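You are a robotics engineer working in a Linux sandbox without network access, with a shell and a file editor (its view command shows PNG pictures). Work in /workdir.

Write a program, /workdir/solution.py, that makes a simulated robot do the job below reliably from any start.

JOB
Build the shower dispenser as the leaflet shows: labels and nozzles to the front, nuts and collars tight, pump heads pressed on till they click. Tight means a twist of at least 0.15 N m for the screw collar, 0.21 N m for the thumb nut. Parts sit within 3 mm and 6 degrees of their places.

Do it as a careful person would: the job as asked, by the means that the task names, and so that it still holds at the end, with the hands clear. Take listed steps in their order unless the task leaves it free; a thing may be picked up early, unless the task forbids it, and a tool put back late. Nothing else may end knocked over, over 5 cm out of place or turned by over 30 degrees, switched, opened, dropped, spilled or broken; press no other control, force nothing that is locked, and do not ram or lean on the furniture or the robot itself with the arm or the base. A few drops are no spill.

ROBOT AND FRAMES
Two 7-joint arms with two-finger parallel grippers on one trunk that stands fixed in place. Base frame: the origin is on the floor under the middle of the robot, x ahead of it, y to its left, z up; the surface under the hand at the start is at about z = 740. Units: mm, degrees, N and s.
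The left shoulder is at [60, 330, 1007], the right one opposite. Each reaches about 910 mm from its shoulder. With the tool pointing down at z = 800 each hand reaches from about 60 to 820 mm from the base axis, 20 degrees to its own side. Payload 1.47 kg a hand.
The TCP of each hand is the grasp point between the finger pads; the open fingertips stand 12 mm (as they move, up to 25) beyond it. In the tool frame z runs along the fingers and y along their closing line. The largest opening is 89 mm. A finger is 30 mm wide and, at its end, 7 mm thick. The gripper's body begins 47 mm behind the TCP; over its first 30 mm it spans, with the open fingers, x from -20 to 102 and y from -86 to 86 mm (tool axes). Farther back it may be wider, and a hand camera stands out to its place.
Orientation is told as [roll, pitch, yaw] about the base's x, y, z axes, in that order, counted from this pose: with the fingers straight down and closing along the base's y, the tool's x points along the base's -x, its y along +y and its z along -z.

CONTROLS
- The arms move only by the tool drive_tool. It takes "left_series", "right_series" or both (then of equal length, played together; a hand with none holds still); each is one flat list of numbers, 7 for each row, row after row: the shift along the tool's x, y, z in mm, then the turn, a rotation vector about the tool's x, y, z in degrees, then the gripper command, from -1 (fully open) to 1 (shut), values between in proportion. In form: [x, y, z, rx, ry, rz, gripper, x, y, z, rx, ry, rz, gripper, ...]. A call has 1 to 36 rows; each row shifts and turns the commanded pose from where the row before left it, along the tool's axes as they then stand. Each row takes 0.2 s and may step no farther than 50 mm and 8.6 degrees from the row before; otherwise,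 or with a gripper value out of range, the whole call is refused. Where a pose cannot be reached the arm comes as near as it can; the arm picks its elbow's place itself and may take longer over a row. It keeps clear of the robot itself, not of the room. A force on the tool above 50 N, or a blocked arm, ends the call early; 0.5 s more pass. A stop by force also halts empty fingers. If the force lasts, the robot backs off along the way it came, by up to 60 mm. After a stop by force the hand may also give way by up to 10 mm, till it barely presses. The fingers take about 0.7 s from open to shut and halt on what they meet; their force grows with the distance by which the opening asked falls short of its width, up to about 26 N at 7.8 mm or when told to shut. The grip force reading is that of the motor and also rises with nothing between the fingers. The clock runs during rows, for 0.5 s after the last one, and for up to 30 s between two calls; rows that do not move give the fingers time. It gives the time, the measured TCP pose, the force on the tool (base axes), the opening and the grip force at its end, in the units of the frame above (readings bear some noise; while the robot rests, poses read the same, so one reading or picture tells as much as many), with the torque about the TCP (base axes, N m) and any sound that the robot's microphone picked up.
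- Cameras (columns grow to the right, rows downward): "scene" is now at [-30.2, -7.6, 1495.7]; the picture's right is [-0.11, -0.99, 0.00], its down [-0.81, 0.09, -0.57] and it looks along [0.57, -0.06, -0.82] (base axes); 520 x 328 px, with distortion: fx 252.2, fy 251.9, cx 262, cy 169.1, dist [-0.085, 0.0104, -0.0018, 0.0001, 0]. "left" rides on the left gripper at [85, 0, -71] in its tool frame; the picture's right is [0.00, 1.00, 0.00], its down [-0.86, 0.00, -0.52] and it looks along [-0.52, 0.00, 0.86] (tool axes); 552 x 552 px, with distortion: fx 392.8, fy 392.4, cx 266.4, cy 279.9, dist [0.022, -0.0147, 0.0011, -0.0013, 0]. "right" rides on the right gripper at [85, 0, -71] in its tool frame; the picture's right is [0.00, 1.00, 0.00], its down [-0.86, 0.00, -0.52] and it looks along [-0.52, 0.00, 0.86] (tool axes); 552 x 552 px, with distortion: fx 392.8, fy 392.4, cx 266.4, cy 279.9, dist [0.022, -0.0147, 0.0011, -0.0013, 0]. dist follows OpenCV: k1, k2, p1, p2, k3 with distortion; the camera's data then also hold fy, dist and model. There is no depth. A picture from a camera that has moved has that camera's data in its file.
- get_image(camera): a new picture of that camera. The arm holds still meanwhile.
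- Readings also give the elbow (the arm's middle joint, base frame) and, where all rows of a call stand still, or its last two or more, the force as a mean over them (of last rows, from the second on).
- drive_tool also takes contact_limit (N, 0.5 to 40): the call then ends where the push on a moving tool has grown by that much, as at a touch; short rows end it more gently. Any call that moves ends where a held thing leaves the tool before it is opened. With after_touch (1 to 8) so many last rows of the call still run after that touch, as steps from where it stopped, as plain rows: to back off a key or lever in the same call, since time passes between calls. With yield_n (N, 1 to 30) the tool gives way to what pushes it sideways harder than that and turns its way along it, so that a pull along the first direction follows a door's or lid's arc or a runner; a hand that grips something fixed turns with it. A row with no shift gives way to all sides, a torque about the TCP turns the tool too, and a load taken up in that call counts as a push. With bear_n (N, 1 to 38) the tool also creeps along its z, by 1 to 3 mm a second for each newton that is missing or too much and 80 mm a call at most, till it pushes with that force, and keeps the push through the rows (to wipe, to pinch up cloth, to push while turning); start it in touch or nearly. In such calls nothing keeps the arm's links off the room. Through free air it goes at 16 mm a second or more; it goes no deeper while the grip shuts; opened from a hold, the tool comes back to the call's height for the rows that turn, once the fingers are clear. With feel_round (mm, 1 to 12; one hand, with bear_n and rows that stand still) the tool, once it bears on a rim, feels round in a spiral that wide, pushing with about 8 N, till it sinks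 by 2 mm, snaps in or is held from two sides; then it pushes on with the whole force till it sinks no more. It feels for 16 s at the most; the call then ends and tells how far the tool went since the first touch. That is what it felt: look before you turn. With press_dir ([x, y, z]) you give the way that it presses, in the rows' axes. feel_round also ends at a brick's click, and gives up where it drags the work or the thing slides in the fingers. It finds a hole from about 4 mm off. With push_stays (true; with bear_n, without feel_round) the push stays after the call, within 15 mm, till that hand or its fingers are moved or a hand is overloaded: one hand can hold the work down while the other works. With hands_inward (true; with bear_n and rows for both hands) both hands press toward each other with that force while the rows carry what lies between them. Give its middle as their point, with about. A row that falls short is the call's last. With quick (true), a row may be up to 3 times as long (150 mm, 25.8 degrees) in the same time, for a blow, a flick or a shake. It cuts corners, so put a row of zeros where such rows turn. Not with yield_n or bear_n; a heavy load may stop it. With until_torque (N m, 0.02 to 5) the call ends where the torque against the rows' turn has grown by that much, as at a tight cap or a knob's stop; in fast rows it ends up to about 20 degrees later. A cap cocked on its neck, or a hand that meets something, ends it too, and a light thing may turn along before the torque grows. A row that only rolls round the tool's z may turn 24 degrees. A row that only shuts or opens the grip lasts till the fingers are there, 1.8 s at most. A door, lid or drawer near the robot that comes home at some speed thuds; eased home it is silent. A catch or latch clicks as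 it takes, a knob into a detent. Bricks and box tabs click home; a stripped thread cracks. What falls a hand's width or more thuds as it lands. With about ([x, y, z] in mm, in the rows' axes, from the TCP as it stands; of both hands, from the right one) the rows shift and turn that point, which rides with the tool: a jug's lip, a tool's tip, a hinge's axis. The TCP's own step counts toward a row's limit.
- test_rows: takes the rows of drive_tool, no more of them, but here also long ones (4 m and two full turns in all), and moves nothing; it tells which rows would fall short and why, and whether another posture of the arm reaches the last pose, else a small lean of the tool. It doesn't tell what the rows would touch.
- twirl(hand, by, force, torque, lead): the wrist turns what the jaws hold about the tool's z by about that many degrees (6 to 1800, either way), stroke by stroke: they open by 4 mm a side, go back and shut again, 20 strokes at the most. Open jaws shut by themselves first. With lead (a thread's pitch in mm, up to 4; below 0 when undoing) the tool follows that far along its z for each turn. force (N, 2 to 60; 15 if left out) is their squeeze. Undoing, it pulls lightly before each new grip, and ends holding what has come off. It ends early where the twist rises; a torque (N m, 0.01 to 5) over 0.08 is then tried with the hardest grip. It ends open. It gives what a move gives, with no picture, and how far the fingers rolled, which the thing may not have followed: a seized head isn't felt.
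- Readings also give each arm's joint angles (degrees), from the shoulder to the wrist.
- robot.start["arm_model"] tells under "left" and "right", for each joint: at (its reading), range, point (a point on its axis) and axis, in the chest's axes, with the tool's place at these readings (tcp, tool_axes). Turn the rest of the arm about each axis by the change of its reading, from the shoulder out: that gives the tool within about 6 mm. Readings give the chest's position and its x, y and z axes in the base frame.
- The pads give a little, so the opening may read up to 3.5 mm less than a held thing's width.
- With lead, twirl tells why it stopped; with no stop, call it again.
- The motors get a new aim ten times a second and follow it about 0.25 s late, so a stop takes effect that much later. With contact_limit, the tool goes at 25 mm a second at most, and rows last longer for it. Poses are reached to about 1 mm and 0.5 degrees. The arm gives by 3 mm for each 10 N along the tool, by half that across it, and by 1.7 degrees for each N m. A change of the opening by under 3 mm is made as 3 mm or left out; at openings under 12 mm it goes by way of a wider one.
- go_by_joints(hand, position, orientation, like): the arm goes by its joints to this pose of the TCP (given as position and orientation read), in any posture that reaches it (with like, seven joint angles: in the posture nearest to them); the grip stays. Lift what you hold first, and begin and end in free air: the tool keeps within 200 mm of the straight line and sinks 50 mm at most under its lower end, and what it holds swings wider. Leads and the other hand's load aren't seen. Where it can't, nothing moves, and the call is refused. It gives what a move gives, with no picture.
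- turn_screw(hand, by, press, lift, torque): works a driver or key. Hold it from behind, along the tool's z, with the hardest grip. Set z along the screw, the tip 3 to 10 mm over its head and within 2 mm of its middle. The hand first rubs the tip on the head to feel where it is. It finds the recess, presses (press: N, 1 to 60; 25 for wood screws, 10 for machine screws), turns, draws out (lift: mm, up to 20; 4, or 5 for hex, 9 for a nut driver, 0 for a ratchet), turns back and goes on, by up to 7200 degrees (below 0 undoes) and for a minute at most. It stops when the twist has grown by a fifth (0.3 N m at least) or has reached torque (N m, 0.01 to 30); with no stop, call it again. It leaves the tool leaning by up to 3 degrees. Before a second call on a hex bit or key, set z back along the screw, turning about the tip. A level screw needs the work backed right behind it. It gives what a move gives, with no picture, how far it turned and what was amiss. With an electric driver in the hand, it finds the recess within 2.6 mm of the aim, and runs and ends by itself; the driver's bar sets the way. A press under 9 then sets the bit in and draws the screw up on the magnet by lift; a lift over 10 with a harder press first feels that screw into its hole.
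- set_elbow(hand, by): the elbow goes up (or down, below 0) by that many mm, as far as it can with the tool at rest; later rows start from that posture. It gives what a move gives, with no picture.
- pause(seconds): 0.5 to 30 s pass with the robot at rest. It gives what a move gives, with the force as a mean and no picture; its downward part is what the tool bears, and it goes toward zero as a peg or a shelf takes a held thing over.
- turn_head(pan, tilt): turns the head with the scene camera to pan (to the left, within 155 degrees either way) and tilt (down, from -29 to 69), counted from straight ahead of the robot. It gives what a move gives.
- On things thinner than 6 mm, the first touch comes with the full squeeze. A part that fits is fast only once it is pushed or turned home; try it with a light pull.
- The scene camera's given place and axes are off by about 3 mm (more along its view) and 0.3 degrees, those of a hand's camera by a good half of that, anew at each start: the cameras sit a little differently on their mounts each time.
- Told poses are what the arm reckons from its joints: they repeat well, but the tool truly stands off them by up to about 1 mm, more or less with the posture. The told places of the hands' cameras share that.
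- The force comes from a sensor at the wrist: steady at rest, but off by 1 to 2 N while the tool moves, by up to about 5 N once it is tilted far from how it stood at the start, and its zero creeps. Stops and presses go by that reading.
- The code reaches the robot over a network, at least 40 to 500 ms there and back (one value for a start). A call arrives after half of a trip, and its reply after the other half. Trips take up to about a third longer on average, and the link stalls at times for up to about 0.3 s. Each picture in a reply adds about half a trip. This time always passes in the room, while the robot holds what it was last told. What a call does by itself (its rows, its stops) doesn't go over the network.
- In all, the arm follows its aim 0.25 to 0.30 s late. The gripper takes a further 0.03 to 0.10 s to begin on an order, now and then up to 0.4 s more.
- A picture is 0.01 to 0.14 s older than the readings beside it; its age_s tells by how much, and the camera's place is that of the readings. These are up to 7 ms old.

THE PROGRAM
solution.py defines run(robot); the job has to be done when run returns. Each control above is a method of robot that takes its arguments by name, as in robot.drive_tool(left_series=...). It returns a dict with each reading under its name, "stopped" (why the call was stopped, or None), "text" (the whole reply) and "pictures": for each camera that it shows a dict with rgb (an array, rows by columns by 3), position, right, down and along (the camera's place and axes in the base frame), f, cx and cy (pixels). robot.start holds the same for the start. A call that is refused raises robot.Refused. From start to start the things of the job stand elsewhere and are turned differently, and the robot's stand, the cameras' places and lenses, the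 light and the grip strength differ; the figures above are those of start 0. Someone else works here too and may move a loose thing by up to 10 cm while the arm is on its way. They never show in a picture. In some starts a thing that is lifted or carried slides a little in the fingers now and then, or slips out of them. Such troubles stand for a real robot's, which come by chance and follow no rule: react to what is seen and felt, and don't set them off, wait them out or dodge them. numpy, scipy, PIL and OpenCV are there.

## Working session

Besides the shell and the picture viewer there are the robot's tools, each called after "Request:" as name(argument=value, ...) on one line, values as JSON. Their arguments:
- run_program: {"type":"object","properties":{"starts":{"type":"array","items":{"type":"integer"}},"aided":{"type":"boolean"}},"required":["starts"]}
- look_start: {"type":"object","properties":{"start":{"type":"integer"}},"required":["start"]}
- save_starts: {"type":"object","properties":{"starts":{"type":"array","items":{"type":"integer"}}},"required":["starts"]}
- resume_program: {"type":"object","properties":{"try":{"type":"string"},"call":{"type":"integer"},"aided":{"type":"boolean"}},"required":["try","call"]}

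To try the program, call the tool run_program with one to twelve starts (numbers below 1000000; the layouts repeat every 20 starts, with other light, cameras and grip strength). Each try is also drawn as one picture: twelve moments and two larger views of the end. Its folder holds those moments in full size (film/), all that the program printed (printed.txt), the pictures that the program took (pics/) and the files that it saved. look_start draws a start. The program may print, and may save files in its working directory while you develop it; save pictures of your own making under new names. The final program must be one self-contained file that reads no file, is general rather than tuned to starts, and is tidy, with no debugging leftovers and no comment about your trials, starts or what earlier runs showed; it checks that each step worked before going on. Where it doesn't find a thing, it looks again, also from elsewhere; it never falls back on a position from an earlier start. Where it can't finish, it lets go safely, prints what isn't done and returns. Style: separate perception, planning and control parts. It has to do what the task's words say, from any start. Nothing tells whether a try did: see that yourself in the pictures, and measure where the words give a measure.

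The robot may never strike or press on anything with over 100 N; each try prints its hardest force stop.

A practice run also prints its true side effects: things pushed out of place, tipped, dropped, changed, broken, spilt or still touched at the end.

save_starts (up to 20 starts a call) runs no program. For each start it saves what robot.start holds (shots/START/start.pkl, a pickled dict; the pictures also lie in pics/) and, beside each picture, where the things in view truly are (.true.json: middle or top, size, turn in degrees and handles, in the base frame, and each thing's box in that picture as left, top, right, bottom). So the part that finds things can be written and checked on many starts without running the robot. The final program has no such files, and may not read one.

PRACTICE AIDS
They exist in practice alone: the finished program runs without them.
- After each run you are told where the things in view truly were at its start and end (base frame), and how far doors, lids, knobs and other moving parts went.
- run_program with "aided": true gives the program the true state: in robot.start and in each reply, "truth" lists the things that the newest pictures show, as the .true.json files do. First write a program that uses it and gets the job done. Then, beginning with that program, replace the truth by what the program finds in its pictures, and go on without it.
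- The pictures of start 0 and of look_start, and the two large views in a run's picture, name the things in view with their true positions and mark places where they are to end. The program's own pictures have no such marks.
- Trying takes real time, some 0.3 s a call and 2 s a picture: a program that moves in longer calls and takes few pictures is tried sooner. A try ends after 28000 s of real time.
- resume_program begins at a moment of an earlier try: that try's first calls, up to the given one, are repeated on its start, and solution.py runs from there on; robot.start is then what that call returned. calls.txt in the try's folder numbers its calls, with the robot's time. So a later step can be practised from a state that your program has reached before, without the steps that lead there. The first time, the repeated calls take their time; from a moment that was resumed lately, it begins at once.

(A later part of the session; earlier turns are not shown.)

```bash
        self.things = []
        for kind, count in STOCK.items():
            self.search(kind, count, views + [scene] * (kind is LEAFLET))
        for bar in self.of(BAR):
            self.things.append(Thing(BAR_REST, raised(bar.pose, TABLE - bar.pose[2, 3])))

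    def still_shows(self, thing, views):
        """Whether the pictures show a thing where it was."""
        if colour_match(thing, views, self.things) < 0.3:
            return False
        merit, fitted = judged(thing, views, self.things, (2, 2, 0, 0, 0, 2), (4, 3, 2))
        trace("still", thing.kind.name, merit * 100) if merit < 0.3 else None  #DEV
        return merit > self.ENOUGH / 2 and gap_between(thing.pose, fitted.pose)[0] < 5
''')
sub('b_models.py',"HOLDER_PLACES = (-55.0, 0.0, 55.0)\n\n\n@dataclass(eq=False)\nclass Step","""HOLDER_PLACES = (-55.0, 0.0, 55.0)
STOCK = {**dict.fromkeys([BASE, LEAFLET, STAND, RACK, *BOTTLES.values()], 1), INSERT: 3,
         **dict.fromkeys([*TAGS.values(), BAR], 1), NUT: 2, COLLAR: 3, HEAD: 3}             # the large things first


@dataclass(eq=False)
class Step""")

# ---------------------------------------------------------------- planning
between('d_planning.py',"def best_stance","@dataclass\nclass Plan",'''def best_stance(room, hand, grasp, goals, lift, facing=None):
    """The best way, if any, for a hand to have a grasp on a thing at one of the goals (cost, pose)."""
    options = []
    for cost, pose in goals:
        tool = pose @ grasp.hold
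        if abs(tool[2, 1]) > 0.3 or tool[2, 2] > 0:
            continue
        spare = min(spare_reach(hand, tool), spare_reach(hand, raised(tool, lift)))
        if spare > 0:
            yaw = heading(tool[:3, 1]) - 90
            askew = abs(wrapped(yaw - facing)) / 60 if facing is not None else abs(wrapped(yaw)) / 180
            options.append((cost + askew + 20 * abs(tool[2, 1]) + max(25 - spare, 0) / 8, pose))
    best = None
    for cost, pose in sorted(options, key=lambda option: option[0]):
        if best and best.cost <= cost:
            break
        tool = pose @ grasp.hold
        if height_of(tool, finger_hulls(round(grasp.width))) < 0.7 or height_of(tool, BODY_HULLS) < 6:
            continue
        for play in (14, 9, 5):
            gap = min(room.gap_going_down(tool, finger_hulls(round(grasp.width + play))),
                      room.gap_going_down(tool, BODY_HULLS) - 3)
            total = cost + (14 - play) / 5 + max(5 - gap, 0)
            if gap > 0.3 and (not best or total < best.cost):
                best = Stance(hand, grasp, pose, grasp.width + play, total)
            if gap > 5:
                break
    return best


def equivalents(kind, pose):
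    """The goals that are as good as a pose."""
    return [(0.0, pose @ alike) for alike in kind.alike]


def seatings(kind, pose, grasp):
    """The goals for fitting a thing with a grasp."""
    return equivalents(kind, pose) if grasp.firm else []


def landings(kind, rest, places, grasp):
    """The goals from which a thing so grasped can be let go, to come to rest at one of the places."""
    pose = min((rest.pose @ alike for alike in kind.alike),
               key=lambda pose: 5 * abs((pose @ grasp.hold)[2, 1]) + (pose @ grasp.hold)[2, 2])
    closing, options = (pose @ grasp.hold)[:3, 1], []
    for lean in np.linspace(-rest.slack, rest.slack, 13) if abs(closing[2]) < 0.3 else []:
        leaning = frame(turn=lean * closing) @ pose
        leaning = raised(leaning, TABLE - apply(leaning, kind.corners)[:, 2].min())
        tool = leaning @ grasp.hold
        drop = max(1 - height_of(tool, finger_hulls(round(grasp.width))), 7 - height_of(tool, BODY_HULLS), 0)
        if drop < 10 and tool[2, 2] < 0:
            options.append((abs(lean) / 6 + drop / 2, raised(leaning, drop - TABLE)))
    if not options:
        return []
    cost, leaning = min(options, key=lambda option: option[0])
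    return [(cost, place @ leaning) for place in places]


def transfers(room, thing, goals_for, lift, facing=None):
    """The ways to take a thing to one of the goals for its grasps, as pairs of stances, the best first."""
    waiting = []
    for grasp in thing.kind.grasps:
        while waiting and waiting[0][0] < grasp.cost + 3:
            yield waiting.pop(0)[1:]
        goals = goals_for(grasp)
        for hand in SIDE if goals else []:
            pick = best_stance(room, hand, grasp, equivalents(thing.kind, thing.pose), HOVER)
            place = pick and best_stance(room, hand, grasp, goals, lift, facing)
            if place:
                far = norm(thing.pose[:2, 3] - shoulder(hand)[:2]) / 300
                waiting.append((grasp.cost + pick.cost + place.cost + far, pick, place))
        waiting.sort(key=lambda entry: entry[0])
    yield from (entry[1:] for entry in waiting)


''')
sub('d_planning.py',"def plans(things, thing, goals, lift, facing=None, firm=True):","def plans(things, thing, goals_for, lift, facing=None):")
sub('d_planning.py',"transfers(room, thing, goals, lift, facing, firm), 30)","transfers(room, thing, goals_for, lift, facing), 40)")
sub('d_planning.py',"np.array(list(itertools.product(np.arange(260.0, 640, 15), np.arange(-480.0, 481, 15), [TABLE])))","grid(np.arange(260, 640, 15), np.arange(-480, 481, 15), [TABLE])")
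sub('d_planning.py',"np.vstack([solid.corners for solid in kind.solids])","kind.corners")
sub('d_planning.py',"def free_spots",'''def plans_to_seat(things, thing, seat, step):
    """The ways to take a thing to its seat."""
    goals_for = functools.partial(seatings, thing.kind, raised(seat, step.loose))
    return plans(things, thing, goals_for, step.entry - step.loose + 25, heading(seat[:3, 0]))


def is_handy(things, thing, seat, step):
    """Whether a thing can well be taken from where it is to its seat."""
    plan = next(plans_to_seat(things, thing, seat, step), None)
    return plan is not None and plan.cost < thing.kind.grasps[0].cost + (9 if thing.lean < 5 else 30)


def plans_to_relay(world, later, thing, seat, step):
    """Ways to put a thing down in the open, if possible so that it is handy once the later things stand."""
    kind, others = thing.kind, [other for other in later if other is not thing]
    spots = free_spots(world, world.things + later, thing)
    for choosy, rest, spot in itertools.product((True, False), kind.rests, spots):
        places = [frame(spot, (0, 0, yaw)) for yaw in range(0, 360, 45)] if rest.slack else []
        if choosy:
            places = [place for place in places if is_handy(others, Thing(kind, place @ rest.pose), seat, step)]
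        if places:
            yield from itertools.islice(plans(world.things, thing, functools.partial(landings, kind, rest, places), 25), 6)


def free_spots''')

# ---------------------------------------------------------------- control
sub('e_control.py',"    def back_off(",'''    def feel_round(self, force):
        """Bears down and feels round in a spiral. Tells whether the held thing has sunk into a hole."""
        down = (-self.tool[2, :3]).tolist()
        reply = self.robot.drive_tool(**self.series([[0] * 6] * 5), bear_n=force, feel_round=4, press_dir=down)
        self.note(reply)
        self.aim = self.tool
        trace("felt", reply["stopped"])  #DEV
        return "it sank" in (reply["stopped"] or "")

    def back_off(''')
E
cat > src/f_job.py <<'E'


# ======================================================================================
# The job
# ======================================================================================

FIRST_SCAN = ((300, 350, 20), (470, 350, 15), (640, 350, 15), (640, 110, 0), (470, 110, 0), (300, 110, 0))
SECOND_SCAN = ((230, 480, 90), (420, 560, 130), (600, 420, 180), (620, 140, 180), (450, 140, 180), (450, 360, 180),
               (250, 250, 90), (220, 60, 0))
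SEEN = 0.4          # this share of a thing's edges has to show in a close picture
ATTEMPTS = 8        # for each step, counting those that only move its part to a better place
NUDGES = ((0, 0), (0, 0), (-1, 0), (1, 0), (-2, 0), (2, 0), (0, 1), (0, -1))    # from try to try at a seat


class Job:
    """Finds the parts and fits them one by one, looking and feeling whether each step has worked."""

    def __init__(self, robot):
        self.robot, self.steps = robot, leaflet_steps()
        self.arms = {hand: Arm(robot, hand) for hand in SIDE}
        self.world, self.views = None, []
        self.in_doubt = True        # whether things may have moved since the table was looked over
        self.room_made = False
        self.plan, self.hold = None, None   # what a hand is about, and the tool's pose in the held thing's frame
        self.tried = collections.Counter()

    # ---------------------------------------------------------------- what is where

    @property
    def base(self):
        return self.world.of(BASE)[0]

    def built(self):
        return self.world.of(BASE) + [step.part for step in self.steps if step.part]

    def loose(self, kind):
        return [thing for thing in self.world.of(kind) if thing not in self.built()]

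    def seat(self, step):
        """Where the part of a step belongs, centred on the part that it goes on."""
        seat = self.base.pose @ frame(step.seat)
        if step.on and step.on.part:
            seat[:2, 3] = apply(step.on.part.pose, (0, 0, step.on.kind.corners[:, 2].max()))[:2]
        return seat

    def missing(self):
        return [kind for kind, count in STOCK.items() for _ in range(count - len(self.world.of(kind)))]

    def survey(self, step):
        """Looks over the whole table, and from other sides too if something is missing."""
        laid_out = not (self.world and self.world.of(BASE))
        self.views.clear()
        for scan in (FIRST_SCAN, SECOND_SCAN):
            self.views += [view for arm in self.arms.values() for view in arm.scan(scan)]
            self.world = self.world or World(self.views)
            if laid_out:
                scene = View(self.robot.get_image(camera="scene")["pictures"]["scene"])
                scene.classify(table_colour([scene]))
                self.world.take_stock(self.views, scene)
            else:
                self.follow_changes(step)
            trace("survey", len(self.world.things), [kind.name for kind in self.missing()])  #DEV
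            if not self.missing():
                break
        if not self.world.of(BASE):
            raise Trouble("the base is not to be seen")
        self.in_doubt = self.room_made = False

    def follow_changes(self, step):
        """Forgets the things that are no longer where they were, and looks for them."""
        built = self.built()
        if not self.world.still_shows(self.base, self.views):
            self.world.find_again(built, self.views)
        for thing in self.world.besides(*built):
            if thing.kind not in (LEAFLET, BAR_REST) and not self.world.still_shows(thing, self.views):
                self.world.forget(thing)
        for kind in self.missing():
            self.seek(kind, step)

    def special_places(self, kind, step):
        """Guesses at a thing that is in its holder, or on its seat."""
        heights = np.unique([0, step.loose, step.entry]) if kind is step.kind else []
        return self.world.in_holder(kind) + [Thing(kind, raised(self.seat(step), height)) for height in heights]

    def seek(self, kind, step):
        """Looks for a thing that has fallen or been moved, and examines the likeliest places."""
        guesses = self.special_places(kind, step) + self.world.lying_anyhow(kind, self.views)
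        examined = []
        for merit, guess in ranked(guesses, self.views, self.world.things, World.LEVEL):
            is_new = all(norm(guess.centre - place) > 30 for place in examined)
            if merit > World.ENOUGH / 4 and len(examined) < 3 and is_new and self.world.has_room_for(guess):
                trace("seek", kind.name, merit * 100, guess.centre, guess.lean)  #DEV
                if self.examine(guess, step):
                    return
                examined.append(guess.centre)

    def examine(self, guess, step):
        """Looks from several sides at where a thing may be. Adds it to the world if it is there."""
        top = np.r_[guess.centre[:2], apply(guess.pose, guess.kind.corners)[:, 2].max()]
        self.world.things.append(guess)
        try:
            views = [view for bearing in (180, 60, -60) for view in self.look_from(top, bearing, 170)]
        finally:
            self.world.forget(guess)
        nearby = [other for other in self.special_places(guess.kind, step) if norm(other.centre - guess.centre) < 40]
        return bool(views) and self.world.identify(guess, nearby, views, self.views)

    def look_from(self, point, bearing, height):
        """Has a parked hand take a picture of a point, with the camera toward the bearing."""
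        for hand, route in itertools.islice(viewpoints(self.world.things, point, bearing, height), 6):
            arm = self.arms[hand]
            if arm.can_follow(route):
                arm.travel(route)
                view = arm.look()
                self.withdraw(arm)
                return [view]
        return []

    def read_label(self, thing):
        """Finds where a thing has its label, looking at further sides if need be."""
        views = list(self.views)
        for turn in range(4):
            sides = find_label(thing, views, self.world.things)
            if not sides:
                return
            toward = sum(sides[:2]) if turn == 0 else sides[turn % len(sides)]
            views += self.look_from(thing.centre, heading(toward), 200)
        self.world.forget(thing)
        raise Trouble(f"the label of the {thing.kind.name} is not to be seen")

    def sight(self, thing, views, spread):
        """Finds a thing anew in close pictures; the last of them has to show it."""
        others = self.world.besides(thing)
        fit = fit_closely(thing, views, others, spread)
        last = fit_thing(Thing(thing.kind, fit.pose), views[-1:], others, (0.5, 0.5, 0.5, 0, 0, 0), (2,))
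        trace(f"sight {fit.support:.2f} {last.support:.2f} {last.count}", change(thing.pose, fit.pose))  #DEV
        if last.support < SEEN:
            self.world.forget(thing)
            raise Trouble(f"the {thing.kind.name} is no longer where it was")
        thing.pose = kept_level(thing.pose, fit, views[-1])

    def find_seat(self, step, views):
        """Measures the dispenser, and the part that the step's part goes on, in close pictures."""
        built = self.built()
        before = self.base.pose  #DEV
        fit = fit_together(built, views, self.world.besides(*built), (1.5, 1.5, 1.5, 0, 0, 0.3))
        trace(f"built {fit.support:.2f} {fit.count}", change(before, fit.pose))  #DEV
        if fit.support < SEEN * 0.8 and fit.count > 100:
            raise Trouble("the dispenser is no longer where it was")
        if step.on:
            fit = fit_thing(step.on.part, views, self.world.things, (1, 1, 1, 0, 0, 0), (6, 4, 3, 2, 2))
            trace(f"on {fit.support:.2f} {fit.count}", change(step.on.part.pose, fit.pose)[:3], change(step.on.part.pose, kept_level(step.on.part.pose, fit, views[-1]))[:2])  #DEV
            step.on.part.pose = kept_level(step.on.part.pose, fit, views[-1])

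    # ---------------------------------------------------------------- taking and carrying

    def workable(self, candidates):
        """The first of the plans that has not failed before, and that the arm can follow from where it is."""
        for plan in itertools.islice(candidates, 25):
            route = [*plan.approach, plan.pick.tool, *plan.carry, plan.place.tool]
            if self.tried[plan.pick.hand, plan.pick.grasp] < 2 and self.arms[plan.pick.hand].can_follow(route):
                return plan
            trace("short", plan.pick.hand)  #DEV
        return None

    def take(self, plan):
        """Grasps a thing, looking at it from above and from close by."""
        arm, thing, grasp = self.arms[plan.pick.hand], plan.thing, plan.pick.grasp
        self.plan, thing.pose = plan, plan.pick.pose
        turning = 0 if thing.kind.period == ROUND and abs(thing.pose[2, 2]) > 0.99 else 4
        arm.travel(plan.approach)
        arm.open(plan.pick.opening)
        views = []
        for spread in (3, 2):
            views.append(arm.look())
            self.sight(thing, views, (spread, spread, 2, 0, 0, turning))
            arm.settle(raised(thing.pose @ grasp.hold, HOVER - 15))
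        if arm.feel(thing.pose @ grasp.hold, step=3) and arm.tool[2, 3] > (thing.pose @ grasp.hold)[2, 3] + 3.5:
            self.world.forget(thing)
            raise Trouble(f"something is in the way of the fingers at the {thing.kind.name}")
        self.sight(thing, views + [arm.look()], (1, 1, 2, 0, 0, turning))
        arm.settle(thing.pose @ grasp.hold, 1.0)
        arm.shut()
        self.world.forget(thing)
        trace("width", arm.opening, change(thing.pose @ grasp.hold, arm.tool, arm.tool))  #DEV
        if not -4 < arm.opening - grasp.width < 2.5:
            raise Trouble(f"the fingers missed the {thing.kind.name}")
        view = arm.look()
        self.hold = inv(fit_gripped(thing, grasp, view, arm.tool, self.world.things, turning / 2)) @ arm.tool
        return arm

    def lift_out(self, arm, height):
        if arm.feel(raised(arm.aim, height), 12, 3):
            raise Trouble(f"the {self.plan.thing.kind.name} does not come free")

    def carry(self, arm):
        """Lifts the held thing, gently at first, and takes it to above its place."""
        rise = self.plan.carry[0][2, 3] - arm.tool[2, 3]
        self.lift_out(arm, min(rise, 18))
        arm.travel([raised(arm.aim, max(rise - 18, 0)), *self.plan.carry])

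    def check_hold(self, arm):
        """Looks where the held thing is in the fingers. Gives the view of what lies beyond it."""
        thing, view = self.plan.thing, arm.look()
        thing.pose = arm.tool @ inv(self.hold)
        fit = fit_held(thing, view, arm.tool, self.world.things)
        if arm.opening < 3 or fit.support < SEEN / 2:
            raise Trouble(f"the {thing.kind.name} is not in the fingers as it was")
        thing.pose, self.hold = fit.pose, inv(fit.pose) @ arm.tool
        return view.without(thing.pose, thing.kind.solids)

    def let_go(self, arm, opening=None):
        """Counts the held thing among the resting ones again, and opens the fingers."""
        thing = self.plan.thing
        thing.pose, self.hold = arm.tool @ inv(self.hold), None
        self.world.things.append(thing)
        if opening:
            arm.open(opening)
        return thing

    def withdraw(self, arm):
        """Parks an empty hand."""
        if not arm.is_parked:
            route = Room(self.world.things).route(arm.hand, arm.aim, parked(arm.hand), hand_hulls(arm.opening))
            arm.park(arm.wound(arm.aim, route or [raised(arm.aim, 100), parked(arm.hand)], 28, 8))

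    def put_down(self, arm, stance):
        """Lowers the held thing from above a pose till it touches, and lets it go."""
        goal = stance.pose @ self.hold
        arm.settle(raised(goal, 20))
        arm.feel(raised(goal, -2.5), 4, 2)
        thing = self.let_go(arm, stance.opening)
        thing.pose[2, 3] = stance.pose[2, 3]
        arm.back_off(HOVER)
        self.withdraw(arm)
        return thing

    def relay(self, plan, step):
        """Takes a thing to an open place on the table."""
        trace("RELAY", plan.thing.kind.name, plan.pick.hand, plan.cost, plan.thing.centre, plan.thing.lean, plan.place.pose[:3, 3], Thing(None, plan.place.pose).lean)  #DEV
        arm = self.take(plan)
        self.carry(arm)
        self.check_hold(arm)
        thing = self.put_down(arm, plan.place)
        if thing.lean > 2 or thing.pose[2, 3] > TABLE + 0.5:
            self.world.forget(thing)
            self.examine(thing, step)

    # ---------------------------------------------------------------- fitting a part

    def lower_in(self, arm, step, goal, offset):
        """Lowers the held part onto its seat, feeling round where it is caught. Tells whether it went in."""
        def height():
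            return arm.tool[2, 3] - goal[2, 3]

        def is_home(slack=step.slack):
            trace(f"touch h={height():.1f}", (arm.tool - goal)[:2, 3], arm.force, arm.heard)  #DEV
            return "snap" in arm.heard if step.clicks else height() < step.loose + slack

        arm.heard = ""
        arm.settle(frame((*offset, height())) @ goal, 0.5)
        for _ in range(3):
            for limit in (7, 18) if step.clicks else (3.5,):
                arm.feel(raised(arm.aim, goal[2, 3] - 2 - 0.6 * limit - arm.aim[2, 3]), limit)
                if is_home():
                    return True
            before = height()
            is_in_hole = arm.feel_round(20 if step.clicks else 9)
            if is_home() or (is_in_hole and before - height() < 1 and is_home(2 * step.slack)):
                return True
            if before - height() < 2:
                break
        return step.clicks and height() < -1

    def put_in(self, arm, step, alike, is_on_seat):
        """Brings the held part onto its seat, with a new look before each try. Gives the tool's goal."""
        views = []
        for turn, offset in enumerate(NUDGES):
            for above in (5,) if turn else () if is_on_seat else (25, 5):
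                aim = raised(self.seat(step) @ alike @ self.hold, step.entry + above)
                if aim[2, 3] > arm.tool[2, 3] + 3:
                    self.lift_out(arm, aim[2, 3] - arm.tool[2, 3])
                arm.settle(aim, 1.5)
                views = views[-1:] + [self.check_hold(arm)]
                self.find_seat(step, views)
            goal = self.seat(step) @ alike @ self.hold
            if self.lower_in(arm, step, goal, offset):
                return goal
        raise Trouble(f"the {step.name} does not go in")

    def tighten(self, arm, step, height):
        """Screws a nut or collar down till the twist has risen to its torque."""
        turns_left = (height + 4) / step.lead * 360
        while turns_left > 0:
            stopped, rolled = arm.twirl(float(np.clip(turns_left, 60, 1800)), step.lead, step.torque)
            trace("twirl", stopped, rolled, arm.tool[2, 3], arm.heard)  #DEV
            if stopped and "torque asked for" in stopped:
                return
            turns_left -= max(rolled, 200)
        raise Trouble(f"the {step.name} does not get tight")

    def fit_part(self, plan, step):
        """Takes a part to its place and makes it fast."""
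        trace("PLAN", step.name, plan.pick.hand, plan.cost, plan.thing.centre, plan.thing.lean, "tilt", np.degrees(np.arcsin(plan.place.tool[2, 0])))  #DEV
        alike = inv(raised(self.seat(step), step.loose)) @ plan.place.pose
        distance, angle = gap_between(plan.pick.pose, plan.place.pose)
        is_on_seat = distance < step.loose + 3 and angle < 10
        arm = self.take(plan)
        if not is_on_seat:
            self.carry(arm)
        goal = self.put_in(arm, step, alike, is_on_seat)
        height = max(arm.tool[2, 3] - goal[2, 3], 0)
        from_above = self.seat(step) @ alike @ step.kind.grasps[0].hold
        is_from_above = gap_between(arm.tool, raised(from_above, height))[0] < 2
        part = self.let_go(arm, None if step.torque and is_from_above else plan.place.opening)
        if step.torque and not is_from_above:
            arm.back_off(25)
            arm.settle(raised(from_above, height + 25))
            arm.feel(raised(from_above, height), step=3)
        if step.torque:
            self.tighten(arm, step, height)
        arm.back_off(HOVER - 15)
        self.confirm(arm, step, part, alike)
        self.withdraw(arm)

    def confirm(self, arm, step, part, alike):
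        """Looks whether a part sits in its place."""
        view, built = arm.look(), self.built()
        part.pose = self.seat(step) @ alike
        fit_together(built, [view], self.world.besides(*built), (1.5, 1.5, 1.5, 0, 0, 0.3))
        part.pose = self.seat(step) @ alike
        fit = fit_closely(part, [view], self.world.things, (1, 1, 3, 0, 0, 0 if step.kind.period == ROUND else 3))
        trace(f"confirm {fit.support:.2f} {fit.count}", change(part.pose, fit.pose))  #DEV
        distance, angle = gap_between(part.pose, fit.pose)
        if fit.support < SEEN or distance > 4 or angle > 5:
            self.world.forget(part)
            raise Trouble(f"the {step.name} does not sit in its place")
        part.pose, step.part = kept_level(part.pose, fit, view), part

    # ---------------------------------------------------------------- the whole

    def make_room(self, step):
        """Moves into the open a small part that could not be grasped beside the finished dispenser."""
        for kind in (COLLAR, HEAD):
            its_step = next(other for other in self.steps if other.kind is kind)
            earlier, seat = self.steps[:self.steps.index(its_step)], self.seat(its_step)
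            for thing in self.loose(kind):
                later = [other for other in self.world.things if other.kind not in [one.kind for one in earlier]]
                later += [Thing(one.kind, self.seat(one)) for one in earlier]
                if not is_handy(later, thing, seat, its_step):
                    plan = self.workable(plans_to_relay(self.world, later, thing, seat, its_step))
                    if plan:
                        self.relay(plan, step)
        self.room_made = True

    def do_step(self, step):
        """One attempt at a step: it fits the part, or moves it to where it can be grasped better."""
        if self.in_doubt or not self.loose(step.kind):
            self.survey(step)
        if step.kind in BOTTLES.values() and not self.room_made:
            self.make_room(step)
        things, seat = self.loose(step.kind), self.seat(step)
        if not things:
            raise Trouble(f"no {step.kind.name} is to be found")
        for thing in things:
            if thing.kind.label and not thing.front_known:
                self.read_label(thing)
        on_seat = [thing for thing in things if norm((thing.centre - apply(seat, thing.kind.centre))[:2]) < 30]
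        firsts = [next(plans_to_seat(self.world.things, thing, seat, step), None) for thing in on_seat or things]
        for first in sorted(filter(None, firsts), key=lambda plan: plan.cost):
            plan = self.workable(plans_to_seat(self.world.things, first.thing, seat, step))
            if plan:
                return self.fit_part(plan, step)
        for thing in sorted(on_seat or things, key=lambda thing: thing.lean):
            plan = self.workable(plans_to_relay(self.world, self.world.things, thing, seat, step))
            if plan:
                return self.relay(plan, step)
        self.tried.clear()
        self.world.things = self.world.besides(*things)
        raise Trouble(f"there is no way to take the {step.kind.name} to its place")

    def put_back(self, arm):
        """Returns the held thing to where it was taken from."""
        plan = self.plan
        hulls = hand_hulls(arm.opening, plan.thing.kind, self.hold)
        route = Room(self.world.things).route(arm.hand, arm.aim, raised(plan.pick.tool, plan.lift), hulls)
        if route is None:
            raise Trouble(f"there is no way back with the {plan.thing.kind.name}")
        self.lift_out(arm, route[0][2, 3] - arm.aim[2, 3])
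        arm.travel(route)
        arm.feel(raised(plan.pick.tool, 20), step=3)
        self.put_down(arm, plan.pick)

    def recover(self, arm):
        """After trouble: puts back what a hand holds, and parks it."""
        for last_resort in (False, True, True):
            try:
                if arm.is_parked:
                    break
                arm.stop()
                if self.hold is not None and arm.opening > 3 and not last_resort:
                    self.put_back(arm)
                else:
                    arm.open(min(arm.opening + 8, WIDEST))
                    self.withdraw(arm)
            except (Trouble, self.robot.Refused) as trouble:
                print(f"Trouble: {trouble}.")

    def attempt(self, step):
        self.plan = self.hold = None
        try:
            self.do_step(step)
        except (Trouble, self.robot.Refused) as trouble:
            print(f"Trouble: {trouble}.")
            for arm in self.arms.values():
                self.recover(arm)
            if self.plan:
                self.tried[self.plan.pick.hand, self.plan.pick.grasp] += 1
            self.in_doubt = True

    def build(self):
        for arm in self.arms.values():
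            arm.park([raised(arm.aim, CEILING - arm.aim[2, 3]), parked(arm.hand)])
        for step in self.steps:
            self.tried.clear()
            for _ in range(ATTEMPTS):
                if not step.part:
                    self.attempt(step)
            if not step.part:
                return


def run(robot):
    job = Job(robot)
    job.build()
    undone = [step.name for step in job.steps if not step.part]
    print("Not done: " + ", ".join(undone) + "." if undone else "The dispenser is built.")
E
python3 - <<'E'
exec(open('/workdir/dev/ed.py').read())
sub('a_geometry.py',"import copy\n","import collections\nimport copy\n")
sub('e_control.py',"    def settle(",'''    def stop(self):
        """Takes where the tool is for its aim."""
        self.pause()
        self.aim = self.tool

    def settle(''')
sub('c_perception.py',"def fit_held(",'''def fit_gripped(thing, grasp, view, tool, others, turning):
    """Where a thing is once the fingers have shut on it, and have drawn it straight between them."""
    planned = thing.pose @ grasp.hold
    middle = planned[:3, 3]
    turn = np.degrees(np.cross(planned[:3, 1], tool[:3, 1]))
    shift = tool[:3, 1] * ((tool[:3, 3] - middle) @ tool[:3, 1])
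    drawn = Thing(thing.kind, frame(middle + shift, turn) @ frame(-middle) @ thing.pose)
    level = frame(turn=(0, 0, heading(tool[:3, 1]) - 90))
    fit = fit_thing(drawn, [view], others, (1, 0.2, 1, 0, 0, turning), (6, 4, 3, 2, 2), level)
    trace(f"gripped {fit.support:.2f}", change(drawn.pose, fit.pose)[:3], change(drawn.pose, kept_level(drawn.pose, fit, view), level))  #DEV
    return kept_level(drawn.pose, fit, view)


def fit_held(''')
sub('c_perception.py',"tool, others=()):","tool, others):")
open('/workdir/src/c_perception.py','a').write('''
    def find_again(self, joined, views):
        """Looks for things that have been moved as one body, by the first of them."""
        first, others = joined[0], self.besides(*joined)
        self.things = others
        guesses = self.resting(first.kind, first.kind.rests, 3, views) + [first]
        self.things = joined + others
        move = ranked(guesses, views, others, self.LEVEL)[0][1].pose @ inv(first.pose)
        for thing in joined:
            thing.pose = move @ thing.pose

    def identify(self, rough, special, views, far_views):
        """Tells from close pictures how a thing lies, and adds it. Tells whether it is there at all."""
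        kind, guesses = rough.kind, list(special)
        for guess in self.lying_anyhow(kind, views + far_views, rough.centre):
            about = frame(guess.centre)
            guesses += [Thing(kind, about @ frame(turn=(0, 0, yaw)) @ inv(about) @ guess.pose) for yaw in (0, 180)]
        found = ranked(guesses, views, self.things, self.LEVEL)
        found += ranked([rough] + [thing for _, thing in found[:3]], views, self.things, (4, 4, 4, 8, 8, 8))
        propped = [0.0] * len(guesses) + [0.12] * (len(found) - len(guesses))
        trace("identify", kind.name, [(int(m * 100), int(t.lean), int(t.centre[2])) for m, t in found])  #DEV
        merit, thing = max(((merit - doubt, thing) for (merit, thing), doubt in zip(found, propped)
                            if self.has_room_for(thing)), key=lambda entry: entry[0], default=(0, None))
        if merit > self.ENOUGH:
            thing.front_known = kind in HOLDERS and thing.lean < 20
            self.things.append(thing)
        return merit > self.ENOUGH
''')
E
cat > dev/t.py <<'E'
exec(open('/workdir/dev/h.py').read())
def one(s):
    cv2.setNumThreads(1); DEBUG.clear()
    V,T=survey(s); t0=time.time(); H=V[1:7]+V[15:21] if len(sys.argv)>1 else V[1:]; W=World(H); out=f'{s:2d} '
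    W.take_stock(H,V[0])
    for k,n in STOCK.items():
        f=W.of(k); tr=[t for t in T if t.kind is k]; e=max([min([norm(t.pose[:2,3]-g.pose[:2,3]) for g in f]+[99]) for t in tr]+[0])
        lo,hi=min([g.merit for g in f]+[9]),max([g.merit for g in DEBUG if g.kind is k and not any(overlaps(g,x) for x in f)]+[0])
        if len(f)!=n or lo<0.3 or hi>lo-0.12 or e>3.5: out+=f"{k.name[-9:]}{'' if len(f)==n else '!!'} {lo*100:2.0f}/{hi*100:2.0f} {e:.0f}|"
    out+=' hy %.0f '%max(abs(wrapped(heading(t.pose[:2,0])-heading(min(W.of(HEAD),key=lambda g:norm(g.centre-t.centre)).pose[:2,0]))) for t in T if t.kind is HEAD)
    out+=' gone:'+','.join(t.kind.name for t in W.things if t.kind not in (LEAFLET,BAR_REST) and not W.still_shows(t,H))
    for k in BOTTLES.values():
        b=W.of(k)[0]; un=find_label(b,H,W.things); tr=[t for t in T if t.kind is k][0]
        out+=(' ?' if un else ' ok' if abs(wrapped(heading(b.pose[:2,0])-heading(tr.pose[:2,0])))<5 else ' WRONG')
        if un: b.pose=b.pose@frame(turn=(0,0,90*round(wrapped(heading(tr.pose[:2,0])-heading(b.pose[:2,0]))/90)))
    return out+f' {len(W.things)} {time.time()-t0:.0f}s',([(t.kind.name,t.pose) for t in W.things],W.table)
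from multiprocessing import Pool
R=Pool(2).map(one,range(20))
for r in R: print(r[0])
if len(sys.argv)==1: pickle.dump([r[1] for r in R],open('dev/found.pkl','wb'))
E
python3 -c "
exec(open('/workdir/dev/h.py').read())
S=pickle.load(open('dev/set.pkl','rb')); print([ (p['hand'][0],int(p['r'][p['hand']+'_position'][0]) if p['hand']!='scene' else 0) for p in S[0]['pics']])
print({k.name:len(k.grasps) for k in KINDS.values()})"
```

```text
[('s', 0), ('l', 299), ('l', 470), ('l', 639), ('l', 640), ('l', 469), ('l', 300), ('r', 299), ('r', 468), ('r', 639), ('r', 640), ('r', 471), ('r', 300)]
{'base': 0, 'leaflet': 0, 'locking bar': 6, 'thumb nut': 300, 'pump insert': 117, 'screw collar': 185, 'pump head': 558, 'stand of the inserts': 0, 'rack of the tags': 0, 'rest of the bar': 0, 'orange bottle': 108, 'green bottle': 108, 'blue bottle': 108, 'orange tag': 40, 'green tag': 40, 'blue tag': 40}
```

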